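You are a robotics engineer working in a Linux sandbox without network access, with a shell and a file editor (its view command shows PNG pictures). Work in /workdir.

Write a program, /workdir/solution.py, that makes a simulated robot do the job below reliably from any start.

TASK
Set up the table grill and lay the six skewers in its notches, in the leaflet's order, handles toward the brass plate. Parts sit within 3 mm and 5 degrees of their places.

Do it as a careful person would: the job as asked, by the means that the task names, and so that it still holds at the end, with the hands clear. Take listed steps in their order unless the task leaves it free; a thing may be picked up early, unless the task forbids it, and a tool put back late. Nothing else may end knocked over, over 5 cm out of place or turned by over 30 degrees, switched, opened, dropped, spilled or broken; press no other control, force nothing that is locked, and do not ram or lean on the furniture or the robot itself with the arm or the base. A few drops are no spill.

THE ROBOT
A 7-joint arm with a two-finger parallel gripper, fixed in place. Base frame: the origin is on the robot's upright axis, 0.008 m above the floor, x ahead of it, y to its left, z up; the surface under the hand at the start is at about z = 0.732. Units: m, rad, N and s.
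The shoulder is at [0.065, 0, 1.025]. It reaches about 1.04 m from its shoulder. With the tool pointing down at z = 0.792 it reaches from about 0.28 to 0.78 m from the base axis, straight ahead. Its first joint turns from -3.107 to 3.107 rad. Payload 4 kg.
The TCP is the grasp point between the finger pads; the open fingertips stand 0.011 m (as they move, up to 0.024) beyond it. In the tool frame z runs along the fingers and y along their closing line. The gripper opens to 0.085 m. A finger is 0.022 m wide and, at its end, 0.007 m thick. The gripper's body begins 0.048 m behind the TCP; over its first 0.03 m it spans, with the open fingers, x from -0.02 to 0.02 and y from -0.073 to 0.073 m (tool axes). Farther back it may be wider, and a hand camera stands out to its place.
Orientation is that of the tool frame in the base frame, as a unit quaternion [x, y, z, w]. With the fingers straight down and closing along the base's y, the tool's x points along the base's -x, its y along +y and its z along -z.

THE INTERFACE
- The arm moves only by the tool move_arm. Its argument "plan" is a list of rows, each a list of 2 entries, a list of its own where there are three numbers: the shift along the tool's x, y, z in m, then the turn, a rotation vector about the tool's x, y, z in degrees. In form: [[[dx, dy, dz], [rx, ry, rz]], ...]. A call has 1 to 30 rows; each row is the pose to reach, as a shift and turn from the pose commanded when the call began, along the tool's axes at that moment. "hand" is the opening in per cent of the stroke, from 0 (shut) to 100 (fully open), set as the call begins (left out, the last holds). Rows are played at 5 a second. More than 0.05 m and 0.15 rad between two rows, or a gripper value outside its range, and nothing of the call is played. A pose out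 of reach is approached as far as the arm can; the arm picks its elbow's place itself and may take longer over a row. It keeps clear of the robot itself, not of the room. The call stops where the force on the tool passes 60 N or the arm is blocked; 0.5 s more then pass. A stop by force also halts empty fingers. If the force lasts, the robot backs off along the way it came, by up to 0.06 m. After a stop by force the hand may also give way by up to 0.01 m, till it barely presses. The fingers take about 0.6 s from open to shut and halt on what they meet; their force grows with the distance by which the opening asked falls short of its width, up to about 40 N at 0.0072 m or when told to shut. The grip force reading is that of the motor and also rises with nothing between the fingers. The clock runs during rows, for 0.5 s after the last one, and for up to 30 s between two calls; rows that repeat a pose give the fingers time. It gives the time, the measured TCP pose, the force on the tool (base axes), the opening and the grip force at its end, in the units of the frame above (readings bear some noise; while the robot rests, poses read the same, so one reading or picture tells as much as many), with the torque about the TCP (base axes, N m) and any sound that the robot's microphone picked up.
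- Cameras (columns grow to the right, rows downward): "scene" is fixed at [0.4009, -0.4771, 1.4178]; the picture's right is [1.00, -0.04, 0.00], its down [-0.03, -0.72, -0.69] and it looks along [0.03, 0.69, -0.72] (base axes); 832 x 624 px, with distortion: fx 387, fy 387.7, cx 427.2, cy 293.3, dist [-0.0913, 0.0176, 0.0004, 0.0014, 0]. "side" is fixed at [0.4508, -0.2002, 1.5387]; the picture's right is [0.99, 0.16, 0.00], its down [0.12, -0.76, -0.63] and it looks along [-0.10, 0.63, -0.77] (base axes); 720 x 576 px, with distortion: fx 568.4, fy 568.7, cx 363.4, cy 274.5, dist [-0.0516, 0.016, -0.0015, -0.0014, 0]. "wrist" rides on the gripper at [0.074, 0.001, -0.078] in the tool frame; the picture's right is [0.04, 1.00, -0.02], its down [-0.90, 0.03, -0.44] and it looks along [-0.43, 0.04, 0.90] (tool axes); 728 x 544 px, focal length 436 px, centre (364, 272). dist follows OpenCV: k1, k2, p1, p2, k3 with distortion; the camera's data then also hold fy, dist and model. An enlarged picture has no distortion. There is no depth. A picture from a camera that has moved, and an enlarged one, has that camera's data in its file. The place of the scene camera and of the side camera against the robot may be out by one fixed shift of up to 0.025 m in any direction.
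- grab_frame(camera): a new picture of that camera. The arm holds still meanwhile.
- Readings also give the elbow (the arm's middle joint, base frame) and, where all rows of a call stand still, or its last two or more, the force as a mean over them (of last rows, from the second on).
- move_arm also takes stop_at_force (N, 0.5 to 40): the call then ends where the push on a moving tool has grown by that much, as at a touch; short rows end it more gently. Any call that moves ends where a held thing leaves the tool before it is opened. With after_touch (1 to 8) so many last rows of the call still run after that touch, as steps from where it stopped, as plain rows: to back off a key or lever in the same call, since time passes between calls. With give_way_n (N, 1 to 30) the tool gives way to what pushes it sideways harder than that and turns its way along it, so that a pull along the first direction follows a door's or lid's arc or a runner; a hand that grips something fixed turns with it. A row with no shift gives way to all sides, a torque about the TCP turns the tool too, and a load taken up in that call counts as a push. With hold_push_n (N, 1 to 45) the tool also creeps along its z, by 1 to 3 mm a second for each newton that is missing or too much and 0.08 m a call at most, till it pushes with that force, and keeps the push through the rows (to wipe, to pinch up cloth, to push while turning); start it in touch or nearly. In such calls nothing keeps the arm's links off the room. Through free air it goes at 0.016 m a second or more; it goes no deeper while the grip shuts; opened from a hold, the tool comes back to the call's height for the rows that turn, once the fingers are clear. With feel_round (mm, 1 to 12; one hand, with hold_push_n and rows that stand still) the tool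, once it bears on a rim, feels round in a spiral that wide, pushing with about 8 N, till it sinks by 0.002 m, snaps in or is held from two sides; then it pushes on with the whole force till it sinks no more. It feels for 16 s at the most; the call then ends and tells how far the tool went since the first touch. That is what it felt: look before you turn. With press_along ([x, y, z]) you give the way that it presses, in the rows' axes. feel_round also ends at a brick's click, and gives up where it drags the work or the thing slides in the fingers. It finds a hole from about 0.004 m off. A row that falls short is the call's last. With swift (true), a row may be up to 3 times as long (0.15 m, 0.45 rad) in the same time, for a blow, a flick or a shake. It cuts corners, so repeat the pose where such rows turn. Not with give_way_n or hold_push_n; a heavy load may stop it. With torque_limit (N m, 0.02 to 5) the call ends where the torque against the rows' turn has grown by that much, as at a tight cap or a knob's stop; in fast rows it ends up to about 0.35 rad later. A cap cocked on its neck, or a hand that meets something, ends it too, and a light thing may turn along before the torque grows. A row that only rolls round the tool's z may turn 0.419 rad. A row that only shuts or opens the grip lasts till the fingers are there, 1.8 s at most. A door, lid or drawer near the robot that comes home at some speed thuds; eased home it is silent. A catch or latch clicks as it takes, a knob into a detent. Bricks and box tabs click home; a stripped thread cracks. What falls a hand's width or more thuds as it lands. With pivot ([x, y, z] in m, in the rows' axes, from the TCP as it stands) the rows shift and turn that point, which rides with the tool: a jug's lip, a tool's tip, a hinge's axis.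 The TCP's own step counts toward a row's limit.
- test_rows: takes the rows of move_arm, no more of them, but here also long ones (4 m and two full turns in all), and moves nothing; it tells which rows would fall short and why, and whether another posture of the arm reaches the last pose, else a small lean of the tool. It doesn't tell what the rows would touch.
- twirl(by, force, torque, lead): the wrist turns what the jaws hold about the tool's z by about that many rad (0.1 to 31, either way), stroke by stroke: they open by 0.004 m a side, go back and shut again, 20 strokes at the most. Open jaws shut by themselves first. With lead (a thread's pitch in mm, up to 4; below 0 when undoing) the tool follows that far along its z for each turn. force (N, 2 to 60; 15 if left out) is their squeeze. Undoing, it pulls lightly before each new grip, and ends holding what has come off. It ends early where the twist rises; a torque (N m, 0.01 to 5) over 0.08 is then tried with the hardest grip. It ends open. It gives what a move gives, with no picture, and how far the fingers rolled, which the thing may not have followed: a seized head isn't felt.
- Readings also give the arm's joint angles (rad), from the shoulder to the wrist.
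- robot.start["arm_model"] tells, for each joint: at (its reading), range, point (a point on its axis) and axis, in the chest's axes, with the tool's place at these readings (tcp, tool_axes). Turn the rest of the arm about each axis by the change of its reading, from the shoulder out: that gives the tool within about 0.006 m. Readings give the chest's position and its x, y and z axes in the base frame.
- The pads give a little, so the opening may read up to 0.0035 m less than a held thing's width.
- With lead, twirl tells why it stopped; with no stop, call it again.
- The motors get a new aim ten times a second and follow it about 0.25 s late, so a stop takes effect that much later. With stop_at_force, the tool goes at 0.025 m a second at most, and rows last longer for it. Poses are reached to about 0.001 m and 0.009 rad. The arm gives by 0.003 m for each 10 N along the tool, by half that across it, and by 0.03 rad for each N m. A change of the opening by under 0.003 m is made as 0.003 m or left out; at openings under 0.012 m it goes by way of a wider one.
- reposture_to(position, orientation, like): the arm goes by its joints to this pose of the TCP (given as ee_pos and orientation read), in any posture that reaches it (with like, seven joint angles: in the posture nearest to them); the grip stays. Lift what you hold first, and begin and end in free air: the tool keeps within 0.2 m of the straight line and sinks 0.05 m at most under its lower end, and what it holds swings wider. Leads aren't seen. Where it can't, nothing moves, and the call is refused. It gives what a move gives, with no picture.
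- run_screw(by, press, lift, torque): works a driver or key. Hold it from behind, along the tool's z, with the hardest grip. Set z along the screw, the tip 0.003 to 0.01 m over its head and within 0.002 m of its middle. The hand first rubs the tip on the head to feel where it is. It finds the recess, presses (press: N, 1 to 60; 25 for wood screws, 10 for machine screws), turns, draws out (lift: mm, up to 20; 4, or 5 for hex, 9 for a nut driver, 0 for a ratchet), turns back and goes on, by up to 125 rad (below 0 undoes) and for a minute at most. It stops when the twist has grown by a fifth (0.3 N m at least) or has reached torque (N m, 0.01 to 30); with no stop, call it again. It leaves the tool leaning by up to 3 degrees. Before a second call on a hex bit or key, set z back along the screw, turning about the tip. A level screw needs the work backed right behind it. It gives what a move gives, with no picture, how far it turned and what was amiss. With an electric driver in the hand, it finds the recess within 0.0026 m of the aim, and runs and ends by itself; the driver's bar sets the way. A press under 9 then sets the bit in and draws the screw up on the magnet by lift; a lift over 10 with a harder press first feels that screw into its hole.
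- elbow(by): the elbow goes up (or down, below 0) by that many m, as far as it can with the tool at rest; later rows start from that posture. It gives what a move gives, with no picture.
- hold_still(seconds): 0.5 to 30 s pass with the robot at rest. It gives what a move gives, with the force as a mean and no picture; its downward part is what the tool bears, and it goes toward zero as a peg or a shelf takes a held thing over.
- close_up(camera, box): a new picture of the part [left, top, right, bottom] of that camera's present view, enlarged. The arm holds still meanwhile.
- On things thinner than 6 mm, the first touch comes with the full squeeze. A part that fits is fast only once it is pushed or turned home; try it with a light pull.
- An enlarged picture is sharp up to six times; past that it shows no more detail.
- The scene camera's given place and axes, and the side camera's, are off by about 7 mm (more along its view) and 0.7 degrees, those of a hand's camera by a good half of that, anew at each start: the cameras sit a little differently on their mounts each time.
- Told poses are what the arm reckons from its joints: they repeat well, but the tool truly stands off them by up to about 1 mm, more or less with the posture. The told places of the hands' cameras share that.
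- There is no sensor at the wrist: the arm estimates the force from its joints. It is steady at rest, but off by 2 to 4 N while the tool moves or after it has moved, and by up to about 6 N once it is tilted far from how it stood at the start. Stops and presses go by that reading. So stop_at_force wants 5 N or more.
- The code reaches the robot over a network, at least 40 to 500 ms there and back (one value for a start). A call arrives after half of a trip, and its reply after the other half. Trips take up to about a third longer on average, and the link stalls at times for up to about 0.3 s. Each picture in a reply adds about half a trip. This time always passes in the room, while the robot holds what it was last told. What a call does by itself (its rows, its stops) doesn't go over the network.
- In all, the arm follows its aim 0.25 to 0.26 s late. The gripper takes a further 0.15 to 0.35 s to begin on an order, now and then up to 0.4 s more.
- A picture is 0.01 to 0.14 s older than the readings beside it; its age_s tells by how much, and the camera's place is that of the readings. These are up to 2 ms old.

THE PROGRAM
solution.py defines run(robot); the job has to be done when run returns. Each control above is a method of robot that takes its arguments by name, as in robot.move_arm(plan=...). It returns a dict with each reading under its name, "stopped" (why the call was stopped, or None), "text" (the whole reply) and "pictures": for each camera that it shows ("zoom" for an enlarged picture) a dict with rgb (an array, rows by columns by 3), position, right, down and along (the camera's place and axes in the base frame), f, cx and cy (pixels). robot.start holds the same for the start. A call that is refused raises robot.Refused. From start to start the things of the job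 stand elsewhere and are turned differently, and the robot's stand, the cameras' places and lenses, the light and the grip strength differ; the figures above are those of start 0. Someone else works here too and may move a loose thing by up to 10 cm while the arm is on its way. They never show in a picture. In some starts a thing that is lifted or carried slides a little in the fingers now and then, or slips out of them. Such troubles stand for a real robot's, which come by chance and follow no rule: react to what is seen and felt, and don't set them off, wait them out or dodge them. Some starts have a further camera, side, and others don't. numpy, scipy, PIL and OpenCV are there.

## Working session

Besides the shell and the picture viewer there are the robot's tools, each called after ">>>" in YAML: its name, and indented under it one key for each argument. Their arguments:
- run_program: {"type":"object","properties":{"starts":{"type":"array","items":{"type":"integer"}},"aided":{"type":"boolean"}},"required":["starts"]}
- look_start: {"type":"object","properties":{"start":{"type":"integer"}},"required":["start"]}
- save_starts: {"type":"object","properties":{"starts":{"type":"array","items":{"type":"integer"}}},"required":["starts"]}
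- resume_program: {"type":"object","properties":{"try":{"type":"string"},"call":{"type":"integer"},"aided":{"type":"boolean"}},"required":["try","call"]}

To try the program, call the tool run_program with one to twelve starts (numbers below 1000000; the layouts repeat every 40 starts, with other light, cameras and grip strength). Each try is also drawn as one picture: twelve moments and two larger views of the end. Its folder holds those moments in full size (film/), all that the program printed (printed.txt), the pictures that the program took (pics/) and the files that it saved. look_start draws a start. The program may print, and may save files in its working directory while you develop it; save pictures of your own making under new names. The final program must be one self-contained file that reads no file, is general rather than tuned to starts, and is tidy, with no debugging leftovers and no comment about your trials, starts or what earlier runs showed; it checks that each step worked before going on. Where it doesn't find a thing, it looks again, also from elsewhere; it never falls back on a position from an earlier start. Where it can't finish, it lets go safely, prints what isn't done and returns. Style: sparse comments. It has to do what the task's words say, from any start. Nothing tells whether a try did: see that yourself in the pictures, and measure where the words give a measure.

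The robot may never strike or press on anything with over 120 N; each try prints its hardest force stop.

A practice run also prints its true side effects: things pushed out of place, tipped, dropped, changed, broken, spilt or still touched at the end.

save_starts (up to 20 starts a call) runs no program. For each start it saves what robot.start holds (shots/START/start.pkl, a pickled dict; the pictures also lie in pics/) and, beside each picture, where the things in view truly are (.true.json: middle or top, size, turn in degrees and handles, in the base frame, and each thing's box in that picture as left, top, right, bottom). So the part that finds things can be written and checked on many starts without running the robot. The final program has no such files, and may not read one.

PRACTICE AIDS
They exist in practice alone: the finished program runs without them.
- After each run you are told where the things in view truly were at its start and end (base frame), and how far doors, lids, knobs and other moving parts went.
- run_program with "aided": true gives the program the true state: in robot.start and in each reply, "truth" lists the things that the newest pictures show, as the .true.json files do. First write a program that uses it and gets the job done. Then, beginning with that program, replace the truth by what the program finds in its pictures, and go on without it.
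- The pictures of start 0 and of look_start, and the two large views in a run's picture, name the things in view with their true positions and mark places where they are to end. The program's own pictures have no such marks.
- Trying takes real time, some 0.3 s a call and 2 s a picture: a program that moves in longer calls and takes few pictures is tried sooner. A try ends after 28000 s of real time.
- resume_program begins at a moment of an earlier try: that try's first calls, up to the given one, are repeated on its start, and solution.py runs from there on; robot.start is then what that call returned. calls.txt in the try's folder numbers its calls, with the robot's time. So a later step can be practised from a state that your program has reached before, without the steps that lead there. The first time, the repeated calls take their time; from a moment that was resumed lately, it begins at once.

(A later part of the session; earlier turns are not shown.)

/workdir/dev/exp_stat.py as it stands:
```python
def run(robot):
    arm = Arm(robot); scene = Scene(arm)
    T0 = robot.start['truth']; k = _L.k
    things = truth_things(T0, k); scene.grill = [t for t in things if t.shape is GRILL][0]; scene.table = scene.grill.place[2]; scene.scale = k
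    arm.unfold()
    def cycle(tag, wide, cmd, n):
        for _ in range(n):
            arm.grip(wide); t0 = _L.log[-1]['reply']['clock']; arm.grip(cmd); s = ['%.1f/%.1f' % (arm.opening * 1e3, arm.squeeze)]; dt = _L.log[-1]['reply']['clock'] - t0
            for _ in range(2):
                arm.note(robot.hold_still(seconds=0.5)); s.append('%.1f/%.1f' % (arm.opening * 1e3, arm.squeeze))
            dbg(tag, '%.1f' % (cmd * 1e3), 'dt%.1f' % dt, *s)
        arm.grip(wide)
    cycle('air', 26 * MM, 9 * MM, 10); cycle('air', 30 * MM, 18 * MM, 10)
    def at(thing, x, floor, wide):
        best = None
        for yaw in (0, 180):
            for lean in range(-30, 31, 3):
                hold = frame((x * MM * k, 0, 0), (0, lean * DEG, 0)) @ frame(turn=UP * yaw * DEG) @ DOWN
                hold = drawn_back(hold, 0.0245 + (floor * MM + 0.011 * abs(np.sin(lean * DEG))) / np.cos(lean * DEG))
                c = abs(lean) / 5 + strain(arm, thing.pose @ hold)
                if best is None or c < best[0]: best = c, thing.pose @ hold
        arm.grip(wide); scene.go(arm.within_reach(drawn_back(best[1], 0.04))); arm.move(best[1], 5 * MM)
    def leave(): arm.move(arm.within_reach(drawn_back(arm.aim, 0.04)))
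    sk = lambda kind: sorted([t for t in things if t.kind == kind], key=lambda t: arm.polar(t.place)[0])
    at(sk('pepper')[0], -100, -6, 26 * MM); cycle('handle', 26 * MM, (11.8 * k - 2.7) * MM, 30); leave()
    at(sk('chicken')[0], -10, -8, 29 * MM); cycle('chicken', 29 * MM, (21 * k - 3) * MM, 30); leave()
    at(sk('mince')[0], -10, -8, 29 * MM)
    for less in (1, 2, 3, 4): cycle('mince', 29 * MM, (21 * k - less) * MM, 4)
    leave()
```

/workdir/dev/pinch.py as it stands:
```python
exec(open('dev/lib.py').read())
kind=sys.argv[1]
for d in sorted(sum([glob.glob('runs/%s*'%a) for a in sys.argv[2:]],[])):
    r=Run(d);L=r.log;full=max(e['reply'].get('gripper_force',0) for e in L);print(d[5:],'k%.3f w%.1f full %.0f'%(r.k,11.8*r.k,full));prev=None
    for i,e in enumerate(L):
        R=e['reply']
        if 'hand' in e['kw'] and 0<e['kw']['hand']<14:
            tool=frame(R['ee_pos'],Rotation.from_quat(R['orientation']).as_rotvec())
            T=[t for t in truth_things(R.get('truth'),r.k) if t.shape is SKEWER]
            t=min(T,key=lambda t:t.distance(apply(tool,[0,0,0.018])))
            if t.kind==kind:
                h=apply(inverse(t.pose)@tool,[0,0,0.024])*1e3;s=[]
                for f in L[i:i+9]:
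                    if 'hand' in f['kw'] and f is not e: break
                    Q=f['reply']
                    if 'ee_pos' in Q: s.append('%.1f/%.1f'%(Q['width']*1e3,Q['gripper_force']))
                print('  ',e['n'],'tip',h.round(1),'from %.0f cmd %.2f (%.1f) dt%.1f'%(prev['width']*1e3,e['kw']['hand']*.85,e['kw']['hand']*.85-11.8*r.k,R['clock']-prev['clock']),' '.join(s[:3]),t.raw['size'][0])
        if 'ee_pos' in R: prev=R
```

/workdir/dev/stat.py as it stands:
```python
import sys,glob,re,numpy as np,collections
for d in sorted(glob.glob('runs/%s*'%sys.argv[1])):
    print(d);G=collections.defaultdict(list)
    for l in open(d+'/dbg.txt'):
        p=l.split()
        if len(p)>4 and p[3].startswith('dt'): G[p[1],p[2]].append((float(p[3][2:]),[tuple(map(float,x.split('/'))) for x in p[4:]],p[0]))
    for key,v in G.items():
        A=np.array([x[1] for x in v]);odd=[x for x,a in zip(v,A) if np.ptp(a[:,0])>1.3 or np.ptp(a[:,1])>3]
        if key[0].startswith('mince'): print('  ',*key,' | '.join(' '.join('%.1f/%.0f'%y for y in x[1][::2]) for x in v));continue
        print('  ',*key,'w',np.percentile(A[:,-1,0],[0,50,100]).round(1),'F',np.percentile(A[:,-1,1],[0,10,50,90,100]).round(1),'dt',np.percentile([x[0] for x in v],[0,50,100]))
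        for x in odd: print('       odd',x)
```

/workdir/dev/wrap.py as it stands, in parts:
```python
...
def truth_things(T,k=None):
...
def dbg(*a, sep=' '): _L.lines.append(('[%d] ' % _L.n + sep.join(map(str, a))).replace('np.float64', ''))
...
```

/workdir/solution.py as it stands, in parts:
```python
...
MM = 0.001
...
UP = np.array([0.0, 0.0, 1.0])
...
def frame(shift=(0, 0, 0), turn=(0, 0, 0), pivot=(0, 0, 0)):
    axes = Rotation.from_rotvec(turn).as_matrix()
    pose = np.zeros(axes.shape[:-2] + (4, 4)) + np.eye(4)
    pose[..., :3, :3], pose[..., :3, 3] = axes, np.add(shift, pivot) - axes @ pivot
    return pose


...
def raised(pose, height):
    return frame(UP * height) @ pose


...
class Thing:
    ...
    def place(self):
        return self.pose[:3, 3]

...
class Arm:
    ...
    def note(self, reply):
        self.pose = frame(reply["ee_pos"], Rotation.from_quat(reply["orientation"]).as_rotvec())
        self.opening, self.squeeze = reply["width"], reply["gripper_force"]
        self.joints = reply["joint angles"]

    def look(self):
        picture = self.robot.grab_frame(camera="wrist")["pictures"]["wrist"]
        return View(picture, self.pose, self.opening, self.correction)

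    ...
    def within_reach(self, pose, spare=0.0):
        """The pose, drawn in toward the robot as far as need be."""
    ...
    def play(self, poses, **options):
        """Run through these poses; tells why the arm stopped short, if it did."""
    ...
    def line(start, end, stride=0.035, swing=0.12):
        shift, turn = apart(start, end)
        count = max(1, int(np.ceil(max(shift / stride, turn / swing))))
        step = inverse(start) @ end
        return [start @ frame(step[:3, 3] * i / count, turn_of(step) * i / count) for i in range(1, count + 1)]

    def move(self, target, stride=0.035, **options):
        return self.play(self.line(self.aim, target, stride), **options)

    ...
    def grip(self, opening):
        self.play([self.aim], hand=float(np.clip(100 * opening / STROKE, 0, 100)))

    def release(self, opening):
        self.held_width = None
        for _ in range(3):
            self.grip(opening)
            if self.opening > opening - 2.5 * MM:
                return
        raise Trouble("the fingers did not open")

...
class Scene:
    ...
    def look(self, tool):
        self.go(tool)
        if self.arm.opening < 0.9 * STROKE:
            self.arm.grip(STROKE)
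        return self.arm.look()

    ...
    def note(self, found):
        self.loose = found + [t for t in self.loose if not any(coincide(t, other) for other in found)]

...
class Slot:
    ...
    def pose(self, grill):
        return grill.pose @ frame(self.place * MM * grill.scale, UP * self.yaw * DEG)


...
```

```bash
cd /workdir && grep -A8 '== mince' runs/009_start*/dbg.txt | grep -v STOP | cut -d- -f2- | cut -c1-100 | grep -v 'chicken\|pepper' | head -50; python dev/pinch.py mince 010 011 013 014_start4 014_start51 014_start54 014_start55 014_start6 014_start74 | cut -c1-110
```

```text
15.5  -1.5   8.3] tilt2 k 0.930 [0. 0. 0.] [-0.2  0.1 -1.3]
[158] 11 11.2 0.0 -> 11.2 0.0 rise 1 tilt 0
[165] 10 10.4 0.1 -> 10.4 0.1 rise 1 tilt 0
[172] 9 8.8 0.1 -> 8.8 0.1 rise 1 tilt 0
[179] 8 8.0 0.1 -> 8.0 0.1 rise 1 tilt 0
[186] 7 6.0 0.0 -> 6.0 0.1 rise 1 tilt 0
[193] 6 6.0 0.2 -> 6.0 0.0 rise 1 tilt 0
[200] 5 4.0 0.0 -> 4.0 0.1 rise 1 tilt 0
-
0.7 -0.5 -0.5 -0. ] k 0.930 [0. 0. 0.] [0.1 0.5 0.2]
[243] 10 10.8 1.1 -> 10.8 0.6 rise 8 tilt 7
[250] 9 10.0 2.9 -> 10.0 2.4 rise 16 tilt 0
[257] 8 9.6 5.8 -> 9.6 5.3 rise 16 tilt 0
[272] 10 10.8 2.8 -> 10.8 3.0 rise 16 tilt 0
[279] 9 10.8 4.8 -> 10.8 5.5 rise 16 tilt 0
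[286] 8 10.8 6.3 -> 10.8 6.5 rise 16 tilt 0
-
1.   0.  -0.5  0.3] k 0.926 [0. 0. 0.] [0.1 0.1 0.2]
[204] 11 10.7 0.8 -> 10.7 0.4 rise 8 tilt 7
[211] 10 10.5 2.1 -> 10.5 2.3 rise 7 tilt 7
[218] 9 9.5 3.8 -> 9.5 3.7 rise 16 tilt 0
[225] 8 8.8 11.4 -> 8.8 11.1 rise 15 tilt 0
[232] 7 8.0 13.5 -> 8.0 13.9 rise 16 tilt 0
[239] 6 8.5 6.8 -> 8.5 6.8 rise 15 tilt 0
[246] 5 7.5 15.2 -> 7.5 15.2 rise 16 tilt 0
1.3  0.6 -0.5  0.2] k 0.926 [0. 0. 0.] [-0.4 -0.1 -0.6]
[261] 10 10.7 1.3 -> 10.7 0.7 rise 7 tilt 7
[268] 9 11.2 1.9 -> 8.5 0.8 rise 6 tilt 6
[275] 8 8.0 1.7 -> 8.0 1.7 rise 7 tilt 7
010_start0 k0.957 w11.3 full 40
   127 tip [-96.6  -0.4  -5.8] from 26 cmd 8.63 (-2.7) dt1.0 8.9/10.5 9.2/0.1 0.02
   214 tip [-97.7   0.5  -6.2] from 26 cmd 8.63 (-2.7) dt1.2 9.7/2.8 0.02
   216 tip [-97.6   0.4  -6.3] from 26 cmd 8.03 (-3.3) dt1.0 8.1/13.6 7.6/12.0 7.6/11.8 0.02
010_start14 k1.007 w11.9 full 44
   129 tip [-104.3    0.3   -6.5] from 26 cmd 9.19 (-2.7) dt1.4 10.6/5.2 10.6/4.1 10.6/4.4 0.021
   207 tip [-102.3    0.4   -1.7] from 26 cmd 9.19 (-2.7) dt2.3 9.9/9.3 9.9/9.6 9.9/10.0 0.021
010_start17 k0.947 w11.2 full 34
   128 tip [-97.8  -0.1  -1.8] from 26 cmd 8.51 (-2.7) dt1.2 9.9/4.2 9.9/4.5 9.9/4.2 0.02
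010_start18 k0.993 w11.7 full 21
   126 tip [-101.7   -0.1   -1.9] from 26 cmd 9.05 (-2.7) dt1.3 9.9/15.3 4.3/0.1 0.021
   192 tip [-100.8   -0.8   -1.4] from 26 cmd 9.05 (-2.7) dt2.2 8.7/0.0 0.021
   194 tip [-100.8   -0.8   -1.3] from 26 cmd 8.45 (-3.3) dt1.3 8.7/7.1 8.7/6.8 8.7/7.3 0.021
011_start4 k0.923 w10.9 full 36
013_start17 k0.947 w11.2 full 34
   221 tip [-96.8  -0.5  -4.2] from 19 cmd 8.51 (-2.7) dt1.3 9.9/3.6 0.02
   223 tip [-96.5  -1.3  -4.4] from 20 cmd 7.91 (-3.3) dt1.1 9.6/6.1 9.6/6.2 9.6/6.2 0.02
   307 tip [-97.   -1.   -1.1] from 26 cmd 8.51 (-2.7) dt2.5 8.4/12.6 8.4/12.2 8.4/12.2 0.02
014_start49 k0.927 w10.9 full 26
   140 tip [-96.   -0.6  -6.7] from 26 cmd 8.27 (-2.7) dt1.3 9.6/3.7 0.019
   142 tip [-96.   -0.5  -6.7] from 26 cmd 7.67 (-3.3) dt1.3 8.0/21.3 10.8/1.6 6.8/0.1 0.019
   168 tip [-94.6  -0.8  -6.8] from 26 cmd 8.27 (-2.7) dt1.3 8.8/8.0 8.4/7.9 8.4/7.5 0.019
   296 tip [-97.3  -0.9  -8.4] from 26 cmd 8.27 (-2.7) dt1.7 6.8/10.1 6.8/10.1 6.8/9.7 0.019
   323 tip [-95.3  -3.5 -15. ] from 26 cmd 8.27 (-2.7) dt1.1 8.4/0.5 0.019
   325 tip [-95.3  -3.5 -15. ] from 26 cmd 7.67 (-3.3) dt1.1 8.4/2.7 0.019
   327 tip [-95.7  -3.8 -14. ] from 26 cmd 7.07 (-3.9) dt1.2 8.0/4.3 7.6/3.2 7.6/3.0 0.019
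014_start51 k0.950 w11.2 full 33
   144 tip [-96.3   0.2  -5.1] from 26 cmd 8.54 (-2.7) dt1.4 9.9/3.7 0.02
   146 tip [-96.4   0.2  -5.2] from 26 cmd 7.94 (-3.3) dt2.1 8.4/1.6 0.02
   148 tip [-96.4   0.2  -5.1] from 26 cmd 7.34 (-3.9) dt1.2 8.1/3.2 0.02
   150 tip [-96.4   0.3  -5.1] from 26 cmd 6.64 (-4.6) dt1.2 6.8/18.0 6.5/16.9 6.5/16.4 0.02
   231 tip [-97.9   0.   -3.5] from 26 cmd 8.54 (-2.7) dt1.8 8.4/10.3 8.1/10.0 8.1/10.1 0.02
014_start54 k1.007 w11.9 full 24
   144 tip [-102.3    0.1   -2.4] from 26 cmd 9.19 (-2.7) dt2.6 10.8/2.5 0.021
   146 tip [-102.2    0.1   -2.2] from 26 cmd 8.59 (-3.3) dt1.3 9.9/5.0 9.9/5.2 9.9/4.8 0.021
   227 tip [-102.9    0.5   -6.7] from 26 cmd 9.19 (-2.7) dt2.6 9.9/1.7 0.021
   229 tip [-102.9    0.5   -6.7] from 26 cmd 8.59 (-3.3) dt1.4 8.7/7.2 8.7/8.1 8.7/7.6 0.021
   285 tip [-101.4    0.1  -11.4] from 26 cmd 9.19 (-2.7) dt1.5 9.9/3.4 0.021
   287 tip [-101.3   -1.1  -11.4] from 26 cmd 8.59 (-3.3) dt1.3 9.9/3.9 0.021
   289 tip [-101.3   -1.1  -11.4] from 26 cmd 7.99 (-3.9) dt1.3 9.6/5.3 9.6/5.3 9.6/5.6 0.021
014_start55 k0.943 w11.1 full 30
   146 tip [-96.1  -0.1  -5.4] from 26 cmd 8.46 (-2.7) dt1.7 9.2/8.5 9.2/8.9 9.2/8.4 0.02
   230 tip [-95.7  -0.5  -5.6] from 26 cmd 8.46 (-2.7) dt2.0 9.2/8.8 9.2/8.8 9.2/8.7 0.02
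014_start62 k0.927 w10.9 full 41
   198 tip [-95.6   1.6  -3.9] from 26 cmd 8.29 (-2.6) dt1.5 9.9/4.1 9.9/3.2 9.9/3.9 0.019
   285 tip [-91.9   1.5  -3.1] from 26 cmd 8.29 (-2.6) dt1.5 9.6/5.1 9.6/6.0 9.6/5.6 0.019
014_start74 k0.957 w11.3 full 40
   154 tip [-98.9  -0.1  -6.3] from 26 cmd 8.63 (-2.7) dt1.7 9.9/4.1 9.9/3.6 9.9/3.8 0.02
   240 tip [-99.7  -0.5  -5.3] from 26 cmd 8.63 (-2.7) dt2.3 9.1/10.9 9.1/10.3 9.1/10.2 0.02
```

```bash
cd /workdir && python - <<'EOF'
s=open('dev/exp_stat.py').read()
a=s.index("    cycle('air', 26");b=s.index("    def at(")
s=s[:a]+"    for a, b in ((19, 9), (14, 9), (30, 13), (45, 20)): cycle('air%d' % a, a * MM, b * MM, 5)\n"+s[b:]
a=s.index("    at(sk('pepper')")
s=s[:a]+'''    at(sk('pepper')[0], -100, -6, 26 * MM)
    for less in np.arange(0.6, 4.7, 0.3): cycle('mince_h%.1f' % less, 19 * MM, (11.8 * k - less) * MM, 3)
    leave()
    at(sk('pepper')[1], -10, -8, 29 * MM)
    for less in np.arange(0.6, 4.7, 0.3): cycle('mince_f%.1f' % less, 27 * MM, (21 * k - less) * MM, 3)
    leave()
'''
s=s.replace("s.append('%.1f/%.1f' % (arm.opening * 1e3, arm.squeeze))\n","s.append('%.1f/%.1f' % (arm.opening * 1e3, arm.squeeze))\n")
open('dev/exp_stat2.py','w').write(s)
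EOF
cat src/*.py dev/exp_stat2.py dev/wrap.py > solution.py
```

```text
(no output)
```

>>> run_program:
  starts: [22,72]
  aided: true

```text
start 22: the program ran to its end; ended at 566 s after 458 calls; force stops 0; side effects: none; picture: runs/016_start22/film.png
truly, at the start (base frame, m): table grill middle [0.469, 0.221, 0.784], turned -39.0 degrees; charcoal basket middle [0.222, 0.32, 0.767], turned -63.0 degrees; charcoal basket middle [0.521, -0.152, 0.767], turned -59.0 degrees; notched rail middle [0.414, 0.135, 0.756], turned -48.0 degrees; notched rail middle [0.318, 0.107, 0.756], turned -64.0 degrees; mince skewer middle [0.382, 0.447, 0.757], turned 119.0 degrees; chicken skewer middle [0.335, 0.507, 0.757], turned 124.0 degrees; pepper skewer middle [0.389, 0.406, 0.757], turned -60.0 degrees; mince skewer middle [0.632, 0.006, 0.757], turned 127.0 degrees; chicken skewer middle [0.667, -0.044, 0.757], turned -43.0 degrees; pepper skewer middle [0.715, -0.066, 0.757], turned -56.0 degrees; oblong plate middle [0.683, -0.034, 0.747], turned -60.0 degrees; triangle pastry middle [0.615, -0.291, 0.757], turned -58.0 degrees; round biscuit middle [0.687, -0.266, 0.759], turned -70.0 degrees; long blue dish middle [0.687, -0.266, 0.748], turned -70.0 degrees
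truly, at the end (base frame, m): table grill middle [0.469, 0.221, 0.784], turned -39.0 degrees; charcoal basket middle [0.222, 0.32, 0.767], turned -63.0 degrees; charcoal basket middle [0.521, -0.152, 0.767], turned -59.0 degrees; notched rail middle [0.414, 0.135, 0.756], turned -48.0 degrees; notched rail middle [0.318, 0.107, 0.756], turned -64.0 degrees; mince skewer middle [0.382, 0.447, 0.757], turned 119.0 degrees; chicken skewer middle [0.335, 0.507, 0.757], turned 124.0 degrees; pepper skewer middle [0.389, 0.405, 0.757], turned -60.0 degrees; mince skewer middle [0.632, 0.006, 0.757], turned 127.0 degrees; chicken skewer middle [0.667, -0.044, 0.757], turned -43.0 degrees; pepper skewer middle [0.714, -0.066, 0.757], turned -56.0 degrees; oblong plate middle [0.683, -0.034, 0.747], turned -60.0 degrees; crescent pastry middle [0.767, -0.238, 0.758], turned -85.0 degrees; round biscuit middle [0.687, -0.266, 0.759], turned -70.0 degrees; long blue dish middle [0.687, -0.266, 0.748], turned -70.0 degrees; triangle pastry middle [0.615, -0.291, 0.757], turned -58.0 degrees
real 423 s, cpu 1 s, 458 calls

start 72: the program ran to its end; ended at 644 s after 457 calls; force stops 0; side effects: none; picture: runs/016_start72/film.png
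truly, at the start (base frame, m): table grill middle [0.553, 0.438, 0.789], turned -66.0 degrees; charcoal basket middle [0.237, 0.554, 0.77], turned -58.0 degrees; charcoal basket middle [0.548, 0.089, 0.77], turned -156.0 degrees; notched rail middle [0.473, 0.358, 0.758], turned -65.0 degrees; notched rail middle [0.418, 0.292, 0.758], turned -76.0 degrees; mince skewer middle [0.441, 0.678, 0.76], turned 108.0 degrees; chicken skewer middle [0.411, 0.711, 0.76], turned 109.0 degrees; pepper skewer middle [0.446, 0.637, 0.76], turned 110.0 degrees; mince skewer middle [0.768, 0.154, 0.76], turned 114.0 degrees; chicken skewer middle [0.751, 0.195, 0.76], turned 121.0 degrees; pepper skewer middle [0.701, 0.246, 0.76], turned -61.0 degrees; oblong plate middle [0.442, 0.677, 0.748], turned -59.0 degrees
truly, at the end (base frame, m): table grill middle [0.553, 0.438, 0.789], turned -66.0 degrees; charcoal basket middle [0.237, 0.554, 0.77], turned -58.0 degrees; charcoal basket middle [0.548, 0.089, 0.77], turned -156.0 degrees; notched rail middle [0.473, 0.358, 0.758], turned -65.0 degrees; notched rail middle [0.418, 0.292, 0.758], turned -76.0 degrees; mince skewer middle [0.441, 0.678, 0.76], turned 108.0 degrees; chicken skewer middle [0.411, 0.711, 0.76], turned 109.0 degrees; pepper skewer middle [0.448, 0.637, 0.76], turned 110.0 degrees; mince skewer middle [0.768, 0.154, 0.76], turned 114.0 degrees; chicken skewer middle [0.751, 0.195, 0.76], turned 121.0 degrees; pepper skewer middle [0.701, 0.246, 0.76], turned -61.0 degrees; oblong plate middle [0.442, 0.678, 0.748], turned -59.0 degrees; grill leaflet middle [0.84, 0.523, 0.877], turned -60.0 degrees
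real 475 s, cpu 1 s, 457 calls
```

```bash
cd /workdir && mv dev/stat.py dev/gstat.py; sed -i "s/' '.join('%.1f\/%.0f'%y for y in x\[1\]\[::2\])/'t%.1f '%x[0]+' '.join('%.1f\/%.0f'%y for y in (x[1] if np.ptp(x[1],axis=0)[0]>.6 or np.ptp(x[1],axis=0)[1]>2 else x[1][-1:]))/" dev/gstat.py; python dev/gstat.py 016 | sed 's/mince_//'
```

```text
runs/016_start22
   air19 9.0 w [ 8.4  9.6 10. ] F [0.  0.  0.1 0.2 0.2] dt [1.  1.2 1.3]
   air14 9.0 w [8.4 9.2 9.6] F [0.  0.  0.1 0.1 0.1] dt [1.  1.2 1.3]
   air30 13.0 w [12.4 12.4 12.4] F [0.  0.  0.  0.1 0.1] dt [1.1 1.3 1.4]
   air45 20.0 w [19.6 19.6 19.6] F [0.  0.  0.  0.1 0.1] dt [1.3 1.3 1.4]
   h0.6 10.3 t1.2 11.2/1 | t1.2 10.8/0 | t1.3 10.8/2
   h0.9 10.0 t1.3 10.8/4 | t1.3 10.8/2 | t1.1 10.8/3
   h1.2 9.7 t1.2 10.8/5 | t1.2 10.8/2 | t1.1 10.8/4
   h1.5 9.4 t1.1 10.8/5 | t1.8 10.8/4 | t1.2 10.8/6
   h1.8 9.1 t1.3 10.8/7 | t1.1 10.4/37 10.8/7 10.8/7 | t1.1 10.4/34 10.8/7 10.8/7
   h2.1 8.8 t1.2 10.8/8 | t1.5 10.4/39 10.4/16 18.8/0 | t1.5 10.4/38 10.8/7 10.8/6
   h2.4 8.5 t1.3 10.8/7 | t1.2 10.8/8 | t1.3 10.8/8
   h2.7 8.2 t1.3 10.8/8 | t1.3 10.8/8 | t1.2 10.8/8
   h3.0 7.9 t1.3 10.8/9 | t1.2 10.8/8 | t1.3 10.8/8
   h3.3 7.6 t1.3 10.4/21 | t1.4 10.4/18 | t1.4 10.4/17
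   h3.6 7.3 t1.1 10.4/11 | t1.3 10.4/22 | t1.4 10.4/19
   h3.9 7.0 t1.3 10.4/12 | t1.3 10.4/22 | t1.2 10.4/13
   h4.2 6.7 t1.3 10.4/22 | t1.5 10.4/23 | t1.2 10.4/12
   h4.5 6.4 t1.3 10.4/21 | t1.2 10.4/23 | t1.2 10.4/23
   f0.6 18.9 t1.2 19.2/1 | t1.2 19.6/1 | t1.2 19.2/3
   f0.9 18.6 t1.3 19.2/3 | t1.2 19.2/1 | t1.3 19.2/3
   f1.2 18.3 t1.2 19.2/4 | t1.1 19.2/3 | t1.2 19.2/4
   f1.5 18.0 t1.3 19.2/4 | t1.0 19.2/4 | t1.2 19.2/4
   f1.8 17.7 t1.3 19.2/4 | t1.2 19.2/4 | t1.3 19.2/4
   f2.1 17.4 t1.0 18.8/15 19.2/6 19.2/5 | t2.2 19.2/5 | t1.1 18.4/14 19.2/5 19.2/4
   f2.4 17.1 t1.1 18.8/7 | t1.5 18.8/9 | t1.2 19.2/5
   f2.7 16.8 t1.0 18.8/7 | t1.3 18.8/8 | t1.3 18.8/8
   f3.0 16.5 t1.2 18.8/7 | t1.2 18.8/8 | t1.2 18.8/8
   f3.3 16.2 t1.1 18.8/10 | t1.3 18.8/10 | t1.3 18.8/10
   f3.6 15.9 t1.3 18.8/11 | t1.2 18.8/11 | t1.2 18.8/10
   f3.9 15.6 t1.7 18.8/11 | t1.2 18.8/11 | t1.2 18.8/11
   f4.2 15.3 t1.2 18.4/14 | t1.3 18.4/15 | t1.2 18.4/14
   f4.5 15.0 t1.2 18.4/14 | t1.2 18.4/15 | t1.0 18.4/15
runs/016_start72
   air19 9.0 w [ 8.4  9.5 10.1] F [0.  0.  0.  0.1 0.1] dt [1.3 1.4 1.5]
   air14 9.0 w [8.4 8.7 9.5] F [0.  0.  0.  0.2 0.2] dt [1.3 1.4 1.5]
   air30 13.0 w [12.9 12.9 12.9] F [0.  0.  0.1 0.1 0.1] dt [1.4 1.5 1.5]
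   air45 20.0 w [19.9 19.9 19.9] F [0.  0.  0.1 0.2 0.2] dt [1.4 1.5 1.5]
   h0.6 11.2 t1.5 12.0/1 | t1.3 12.0/0 | t1.2 12.0/2
   h0.9 10.9 t1.5 11.5/2 | t1.4 11.5/3 | t1.4 11.5/1
   h1.2 10.6 t1.5 11.5/2 | t1.2 11.5/2 | t1.4 11.5/2
   h1.5 10.3 t1.5 11.5/2 | t1.4 11.5/2 | t1.4 11.5/2
   h1.8 10.0 t1.4 11.5/7 | t1.5 11.5/3 | t1.5 11.5/2
   h2.1 9.7 t1.5 11.5/5 | t1.5 11.5/2 | t1.5 11.5/4
   h2.4 9.4 t1.3 11.5/6 | t1.5 11.5/3 | t1.5 11.5/5
   h2.7 9.1 t1.4 11.5/7 | t1.4 11.5/3 | t1.5 11.5/5
   h3.0 8.8 t1.4 11.5/6 | t1.3 11.5/7 | t1.4 11.5/7
   h3.3 8.5 t1.7 11.5/8 | t1.7 11.5/8 | t1.3 11.5/8
   h3.6 8.2 t1.6 11.5/7 | t1.5 11.5/6 | t1.4 11.5/6
   h3.9 7.9 t1.4 11.5/6 | t1.4 11.5/6 | t1.5 11.5/6
   h4.2 7.6 t1.4 11.5/9 | t1.4 11.5/7 | t1.5 11.5/6
   h4.5 7.3 t1.6 11.5/10 | t1.4 11.5/7 | t1.5 11.5/10
   f0.6 20.5 t1.4 21.3/1 | t1.2 21.3/0 | t1.4 20.7/2
   f0.9 20.2 t1.2 20.7/2 | t1.5 21.3/0 | t1.5 20.7/2
   f1.2 19.9 t1.4 20.7/2 | t1.5 20.7/2 | t1.2 20.7/2
   f1.5 19.6 t1.2 20.7/2 | t1.2 20.7/2 | t1.4 20.7/2
   f1.8 19.3 t1.4 20.7/2 | t1.4 20.7/2 | t1.5 20.7/3
   f2.1 19.0 t1.4 20.7/3 | t1.4 20.7/3 | t1.5 20.7/3
   f2.4 18.7 t1.5 20.4/4 | t1.5 20.4/4 | t1.5 20.4/4
   f2.7 18.4 t1.3 20.4/4 | t1.4 20.4/4 | t1.5 20.4/4
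   f3.0 18.1 t1.4 20.4/4 | t1.3 20.4/4 | t1.5 20.4/4
   f3.3 17.8 t1.4 20.4/5 | t1.5 20.4/6 | t1.3 20.4/6
   f3.6 17.5 t1.3 20.4/5 | t1.5 20.4/5 | t1.4 20.4/6
   f3.9 17.2 t1.8 20.4/6 | t1.5 20.4/6 | t1.4 20.4/6
   f4.2 16.9 t1.5 20.4/7 | t1.5 20.4/7 | t1.4 20.4/8
   f4.5 16.6 t1.5 20.4/7 | t1.5 20.4/7 | t1.5 20.4/8
```

```bash
cd /workdir
python - <<'EOF'
s=open('dev/exp_stat.py').read()
a=s.index("    cycle('air', 26");b=s.index("    def at(")
s=s[:a]+s[b:]
s=s.replace("for _ in range(2):","for _ in range(1):")
a=s.index("    at(sk('pepper')")
s=s[:a]+'''    wide = (21 * k + 8) * MM
    def lift(thing, x, less):
        at(thing, x, -8, wide); arm.grip((21 * k - less) * MM); low = arm.aim; s = ['%.1f/%.1f' % (arm.opening * 1e3, arm.squeeze)]
        def state():
            t = min([t for t in truth_things(_L.truth, k) if t.kind == thing.kind], key=lambda t: np.linalg.norm(t.place - thing.place))
            s.append('dz%.0f t%d %.1f/%.1f' % ((t.place[2] - thing.place[2] - arm.pose[2, 3] + low[2, 3]) * 1e3, t.tilt, arm.opening * 1e3, arm.squeeze))
        arm.move(arm.within_reach(raised(low, 0.03)), 0.01); arm.look(); state()
        up = arm.aim; far = arm.within_reach(frame(turn=UP * 0.2) @ raised(up, 0.14) @ frame(turn=UP * 0.3))
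        arm.play(arm.line(up, arm.within_reach(raised(up, 0.14))) + arm.line(arm.within_reach(raised(up, 0.14)), far) + arm.line(far, arm.within_reach(raised(up, 0.14))) + arm.line(arm.within_reach(raised(up, 0.14)), up))
        arm.note(robot.hold_still(seconds=10)); state()
        dbg('lift', thing.kind, x, less, ' | '.join(s))
        arm.move(low, 5 * MM); arm.release(wide); leave()
    for kind in ('mince', 'chicken', 'pepper'):
        for x in (0, -15, -28): lift(sk(kind)[0], x, 1.2)
    for thing, less in zip(sk('mince'), (1.2, 1.5)):
        at(thing, -15, -8, wide); cycle('m%.1f' % less, wide, (21 * k - less) * MM, 30); leave()
'''
open('dev/exp_stat3.py','w').write(s)
EOF
cat src/*.py dev/exp_stat3.py dev/wrap.py > solution.py
```

```text
(no output)
```

>>> run_program:
  starts: [4,22,54,72]
  aided: true

```text
start 4: the program ran to its end; ended at 475 s after 293 calls; force stops 0; side effects: none; picture: runs/017_start4/film.png
truly, at the start (base frame, m): table grill middle [0.413, 0.387, 0.782], turned -34.0 degrees; charcoal basket middle [0.106, 0.421, 0.765], turned -14.0 degrees; charcoal basket middle [0.502, 0.061, 0.765], turned -46.0 degrees; notched rail middle [0.23, 0.288, 0.754], turned -28.0 degrees; notched rail middle [0.34, 0.275, 0.754], turned -49.0 degrees; mince skewer middle [0.265, 0.534, 0.756], turned 116.0 degrees; chicken skewer middle [0.249, 0.595, 0.756], turned 140.0 degrees; pepper skewer middle [0.55, 0.263, 0.756], turned -54.0 degrees; mince skewer middle [0.627, 0.198, 0.756], turned 136.0 degrees; chicken skewer middle [0.188, 0.614, 0.756], turned -59.0 degrees; pepper skewer middle [0.604, 0.253, 0.756], turned 139.0 degrees; oblong plate middle [0.249, 0.586, 0.745], turned -47.0 degrees
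truly, at the end (base frame, m): table grill middle [0.413, 0.387, 0.782], turned -34.0 degrees; charcoal basket middle [0.106, 0.421, 0.765], turned -14.0 degrees; charcoal basket middle [0.502, 0.061, 0.765], turned -46.0 degrees; notched rail middle [0.23, 0.288, 0.754], turned -28.0 degrees; notched rail middle [0.34, 0.275, 0.754], turned -49.0 degrees; mince skewer middle [0.265, 0.534, 0.756], turned 116.0 degrees; chicken skewer middle [0.248, 0.594, 0.756], turned 140.0 degrees; pepper skewer middle [0.55, 0.263, 0.756], turned -54.0 degrees; mince skewer middle [0.627, 0.198, 0.756], turned 136.0 degrees; chicken skewer middle [0.188, 0.614, 0.756], turned -59.0 degrees; pepper skewer middle [0.603, 0.253, 0.756], turned 139.0 degrees; oblong plate middle [0.602, 0.232, 0.745], turned -41.0 degrees; round biscuit middle [0.826, 0.037, 0.756], turned -28.0 degrees; crescent pastry middle [0.862, 0.104, 0.757], turned -43.0 degrees; long blue dish middle [0.826, 0.037, 0.746], turned -28.0 degrees; triangle pastry middle [0.792, -0.023, 0.756], turned -16.0 degrees
real 468 s, cpu 1 s, 293 calls

start 22: the program ran to its end; ended at 506 s after 291 calls; force stops 0; side effects: none; picture: runs/017_start22/film.png
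truly, at the start (base frame, m): table grill middle [0.469, 0.221, 0.784], turned -39.0 degrees; charcoal basket middle [0.222, 0.32, 0.767], turned -63.0 degrees; charcoal basket middle [0.521, -0.152, 0.767], turned -59.0 degrees; notched rail middle [0.414, 0.135, 0.756], turned -48.0 degrees; notched rail middle [0.318, 0.107, 0.756], turned -64.0 degrees; mince skewer middle [0.382, 0.447, 0.757], turned 119.0 degrees; chicken skewer middle [0.335, 0.507, 0.757], turned 124.0 degrees; pepper skewer middle [0.389, 0.406, 0.757], turned -60.0 degrees; mince skewer middle [0.632, 0.006, 0.757], turned 127.0 degrees; chicken skewer middle [0.667, -0.044, 0.757], turned -43.0 degrees; pepper skewer middle [0.715, -0.066, 0.757], turned -56.0 degrees; oblong plate middle [0.683, -0.034, 0.747], turned -60.0 degrees; triangle pastry middle [0.615, -0.291, 0.757], turned -58.0 degrees; round biscuit middle [0.687, -0.266, 0.759], turned -70.0 degrees; long blue dish middle [0.687, -0.266, 0.748], turned -70.0 degrees
truly, at the end (base frame, m): table grill middle [0.469, 0.221, 0.784], turned -39.0 degrees; charcoal basket middle [0.222, 0.32, 0.767], turned -63.0 degrees; charcoal basket middle [0.521, -0.152, 0.767], turned -59.0 degrees; notched rail middle [0.414, 0.135, 0.756], turned -48.0 degrees; notched rail middle [0.318, 0.107, 0.756], turned -64.0 degrees; mince skewer middle [0.382, 0.447, 0.757], turned 119.0 degrees; chicken skewer middle [0.335, 0.508, 0.757], turned 124.0 degrees; pepper skewer middle [0.389, 0.405, 0.757], turned -60.0 degrees; mince skewer middle [0.632, 0.006, 0.757], turned 127.0 degrees; chicken skewer middle [0.667, -0.044, 0.757], turned -43.0 degrees; pepper skewer middle [0.715, -0.066, 0.757], turned -56.0 degrees; oblong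 plate middle [0.683, -0.035, 0.747], turned -60.0 degrees; round biscuit middle [0.687, -0.266, 0.759], turned -70.0 degrees; long blue dish middle [0.687, -0.266, 0.748], turned -70.0 degrees; crescent pastry middle [0.767, -0.238, 0.758], turned -85.0 degrees; triangle pastry middle [0.615, -0.291, 0.757], turned -58.0 degrees
real 477 s, cpu 1 s, 291 calls

start 54: the program ran to its end; ended at 505 s after 293 calls; force stops 0; side effects: none; picture: runs/017_start54/film.png
truly, at the start (base frame, m): table grill middle [0.403, 0.607, 0.781], turned -62.0 degrees; charcoal basket middle [0.082, 0.579, 0.762], turned -44.0 degrees; charcoal basket middle [0.465, 0.265, 0.762], turned -34.0 degrees; notched rail middle [0.24, 0.425, 0.75], turned -55.0 degrees; notched rail middle [0.264, 0.498, 0.75], turned -46.0 degrees; mince skewer middle [0.614, 0.418, 0.752], turned -7.0 degrees; chicken skewer middle [0.548, 0.418, 0.752], turned -6.0 degrees; pepper skewer middle [0.104, 0.771, 0.752], turned 146.0 degrees; mince skewer middle [0.156, 0.752, 0.752], turned 134.0 degrees; chicken skewer middle [0.659, 0.433, 0.752], turned 179.0 degrees; pepper skewer middle [0.172, 0.71, 0.752], turned 131.0 degrees; oblong plate middle [0.148, 0.759, 0.74], turned -36.0 degrees
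truly, at the end (base frame, m): table grill middle [0.403, 0.607, 0.781], turned -62.0 degrees; charcoal basket middle [0.082, 0.579, 0.762], turned -44.0 degrees; charcoal basket middle [0.465, 0.265, 0.762], turned -34.0 degrees; notched rail middle [0.24, 0.425, 0.75], turned -55.0 degrees; notched rail middle [0.264, 0.498, 0.75], turned -46.0 degrees; mince skewer middle [0.614, 0.418, 0.752], turned -7.0 degrees; chicken skewer middle [0.548, 0.418, 0.752], turned -6.0 degrees; pepper skewer middle [0.104, 0.771, 0.752], turned 146.0 degrees; mince skewer middle [0.156, 0.752, 0.752], turned 134.0 degrees; chicken skewer middle [0.659, 0.433, 0.752], turned 179.0 degrees; pepper skewer middle [0.173, 0.711, 0.752], turned 131.0 degrees; oblong plate middle [0.148, 0.759, 0.74], turned -36.0 degrees
real 416 s, cpu 1 s, 292 calls

start 72: the program ran to its end; ended at 564 s after 291 calls; force stops 0; side effects: none; picture: runs/017_start72/film.png
truly, at the start (base frame, m): table grill middle [0.553, 0.438, 0.789], turned -66.0 degrees; charcoal basket middle [0.237, 0.554, 0.77], turned -58.0 degrees; charcoal basket middle [0.548, 0.089, 0.77], turned -156.0 degrees; notched rail middle [0.473, 0.358, 0.758], turned -65.0 degrees; notched rail middle [0.418, 0.292, 0.758], turned -76.0 degrees; mince skewer middle [0.441, 0.678, 0.76], turned 108.0 degrees; chicken skewer middle [0.411, 0.711, 0.76], turned 109.0 degrees; pepper skewer middle [0.446, 0.637, 0.76], turned 110.0 degrees; mince skewer middle [0.768, 0.154, 0.76], turned 114.0 degrees; chicken skewer middle [0.751, 0.195, 0.76], turned 121.0 degrees; pepper skewer middle [0.701, 0.246, 0.76], turned -61.0 degrees; oblong plate middle [0.442, 0.677, 0.748], turned -59.0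 degrees
truly, at the end (base frame, m): table grill middle [0.553, 0.438, 0.789], turned -66.0 degrees; charcoal basket middle [0.237, 0.554, 0.77], turned -58.0 degrees; charcoal basket middle [0.548, 0.089, 0.77], turned -156.0 degrees; notched rail middle [0.473, 0.358, 0.758], turned -65.0 degrees; notched rail middle [0.418, 0.292, 0.758], turned -76.0 degrees; mince skewer middle [0.442, 0.678, 0.76], turned 108.0 degrees; chicken skewer middle [0.411, 0.711, 0.76], turned 109.0 degrees; pepper skewer middle [0.446, 0.637, 0.76], turned 110.0 degrees; mince skewer middle [0.768, 0.153, 0.76], turned 114.0 degrees; chicken skewer middle [0.751, 0.195, 0.76], turned 121.0 degrees; pepper skewer middle [0.701, 0.246, 0.76], turned -61.0 degrees; oblong plate middle [0.442, 0.677, 0.748], turned -59.0 degrees; grill leaflet middle [0.84, 0.523, 0.877], turned -60.0 degrees
real 427 s, cpu 1 s, 291 calls
```

```bash
cd /workdir && python dev/gstat.py 017; grep -h 'lift\|STOP\|SOUND' runs/017*/dbg.txt | cut -c1-120
```

```text
runs/017_start22
   m1.2 18.3 w [18.4 18.8 19.2] F [0.2 0.8 1.3 1.7 2. ] dt [1.  1.3 1.5]
   m1.5 18.0 w [16.8 18.4 18.8] F [0.  0.1 2.2 4.5 6.3] dt [1.  1.3 1.7]
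       odd (1.2, [(17.6, 9.5), (18.4, 0.0)], '[277]')
runs/017_start4
   m1.2 18.2 w [18.5 18.7 19.2] F [0.5 0.8 1.  1.6 1.7] dt [0.9 1.1 1.2]
   m1.5 17.9 w [17.3 17.3 18.5] F [1.5 2.8 3.8 4.1 4.6] dt [0.9 1.2 1.8]
       odd (1.8, [(26.5, 1.8), (18.5, 1.5)], '[276]')
runs/017_start54
   m1.2 19.9 w [19.2 20.4 20.7] F [0.  0.  0.2 1.4 3. ] dt [1.  1.2 2. ]
   m1.5 19.6 w [20.1 20.1 20.1] F [0.  0.  0.  0.1 1.2] dt [1.  1.2 2.1]
       odd (2.1, [(22.5, 0.2), (20.1, 0.7)], '[206]')
runs/017_start72
   m1.2 19.9 w [19.6 19.6 19.6] F [0.  0.  0.1 0.1 0.2] dt [1.2 1.4 1.7]
   m1.5 19.6 w [19.6 19.6 20.4] F [0.  0.  0.  0.2 1.1] dt [1.2 1.4 1.6]
       odd (1.4, [(18.8, 15.1), (19.6, 0.0)], '[208]')
[9] lift mince 0 1.2 18.8/1.8 | dz-0 t0 18.8/1.4 | dz0 t0 18.8/1.2
[20] lift mince -15 1.2 18.8/1.4 | dz-1 t0 18.8/1.0 | dz-0 t0 18.8/0.8
[31] lift mince -28 1.2 19.2/1.3 | dz0 t0 19.2/0.5 | dz0 t0 19.2/1.3
[42] lift chicken 0 1.2 19.2/3.4 | dz1 t0 19.2/3.3 | dz0 t0 19.2/3.3
[53] lift chicken -15 1.2 19.2/3.2 | dz-0 t0 19.2/3.9 | dz1 t0 19.2/4.0
[64] lift chicken -28 1.2 19.2/3.3 | dz0 t0 19.2/3.5 | dz0 t0 19.2/4.0
[75] lift pepper 0 1.2 19.2/4.0 | dz0 t0 19.2/4.0 | dz0 t0 19.2/4.0
[86] lift pepper -15 1.2 19.2/3.5 | dz-1 t0 19.2/4.0 | dz0 t0 19.2/3.9
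[97] lift pepper -28 1.2 19.2/4.2 | dz-0 t0 19.2/3.6 | dz0 t1 19.2/4.1
[9] lift mince 0 1.2 19.2/0.9 | dz-0 t0 19.2/0.9 | dz0 t0 19.2/0.9
[20] lift mince -15 1.2 18.5/1.8 | dz-0 t0 18.5/1.3 | dz-1 t0 18.5/1.3
[31] lift mince -28 1.2 18.7/0.6 | dz-1 t0 18.7/0.5 | dz-1 t0 18.7/0.6
[42] lift chicken 0 1.2 19.2/1.5 | dz-1 t0 19.2/1.7 | dz-1 t0 19.2/2.0
[53] lift chicken -15 1.2 19.2/2.8 | dz0 t0 19.2/2.7 | dz0 t0 19.2/3.1
[64] lift chicken -28 1.2 19.2/3.3 | dz-0 t0 19.2/3.6 | dz-1 t0 19.2/3.4
[76] lift pepper 0 1.2 19.2/3.4 | dz-1 t0 19.2/3.4 | dz-1 t0 19.2/3.5
[87] lift pepper -15 1.2 19.2/3.4 | dz0 t0 19.2/3.7 | dz-0 t0 19.2/3.5
[98] lift pepper -28 1.2 19.2/3.3 | dz-0 t0 19.2/4.1 | dz0 t0 19.2/4.0
[275] STOP stopped in row 1: the held thing left the tool; the commanded pose is  ['cycle', 'grip', 'play']
[9] lift mince 0 1.2 20.7/0.6 | dz0 t0 20.7/0.9 | dz0 t0 20.7/0.6
[20] lift mince -15 1.2 20.1/1.2 | dz0 t0 20.1/1.3 | dz0 t0 20.1/0.7
[31] lift mince -28 1.2 20.4/1.2 | dz-0 t0 20.4/1.2 | dz0 t0 20.4/1.1
[42] lift chicken 0 1.2 20.7/2.5 | dz-0 t0 20.7/2.9 | dz0 t0 20.7/2.5
[53] lift chicken -15 1.2 20.7/1.8 | dz-0 t0 20.7/2.9 | dz-1 t0 20.7/2.0
[64] lift chicken -28 1.2 20.7/2.7 | dz-0 t0 20.7/1.9 | dz0 t0 20.7/1.9
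[75] lift pepper 0 1.2 20.7/2.6 | dz-0 t0 20.7/2.4 | dz-1 t0 20.7/2.3
[86] lift pepper -15 1.2 20.7/2.0 | dz-1 t0 20.7/2.3 | dz-1 t0 20.7/2.1
[97] lift pepper -28 1.2 20.7/2.5 | dz0 t0 20.7/2.3 | dz-0 t0 20.7/2.0
[151] STOP stopped in row 1: the held thing left the tool; the commanded pose is  ['cycle', 'grip', 'play']
[205] STOP stopped in row 1: the held thing left the tool; the commanded pose is  ['cycle', 'grip', 'play']
[9] lift mince 0 1.2 20.4/1.5 | dz-0 t0 20.4/0.7 | dz-0 t0 20.4/1.3
[16] STOP stopped in row 1: the held thing left the tool; the commanded pose is  ['lift', 'grip', 'play']
[20] lift mince -15 1.2 20.4/0.0 | dz-30 t0 20.4/0.0 | dz-30 t0 20.4/0.1
[31] lift mince -28 1.2 20.4/0.1 | dz-31 t0 20.4/0.0 | dz-30 t0 20.4/0.1
[38] STOP stopped in row 1: the held thing left the tool; the commanded pose is  ['lift', 'grip', 'play']
[42] lift chicken 0 1.2 20.7/0.7 | dz-0 t0 20.7/0.9 | dz0 t0 20.7/1.1
[53] lift chicken -15 1.2 20.7/1.5 | dz-1 t0 20.7/2.1 | dz-1 t0 20.7/1.2
[64] lift chicken -28 1.2 20.7/1.6 | dz0 t0 20.7/0.9 | dz-0 t0 20.7/1.9
[75] lift pepper 0 1.2 20.7/1.2 | dz0 t0 20.7/2.1 | dz0 t0 20.7/2.5
[86] lift pepper -15 1.2 20.7/2.0 | dz-2 t0 20.7/2.1 | dz0 t0 20.7/2.0
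[97] lift pepper -28 1.2 20.7/1.7 | dz0 t0 20.7/1.6 | dz0 t0 20.7/1.9
```

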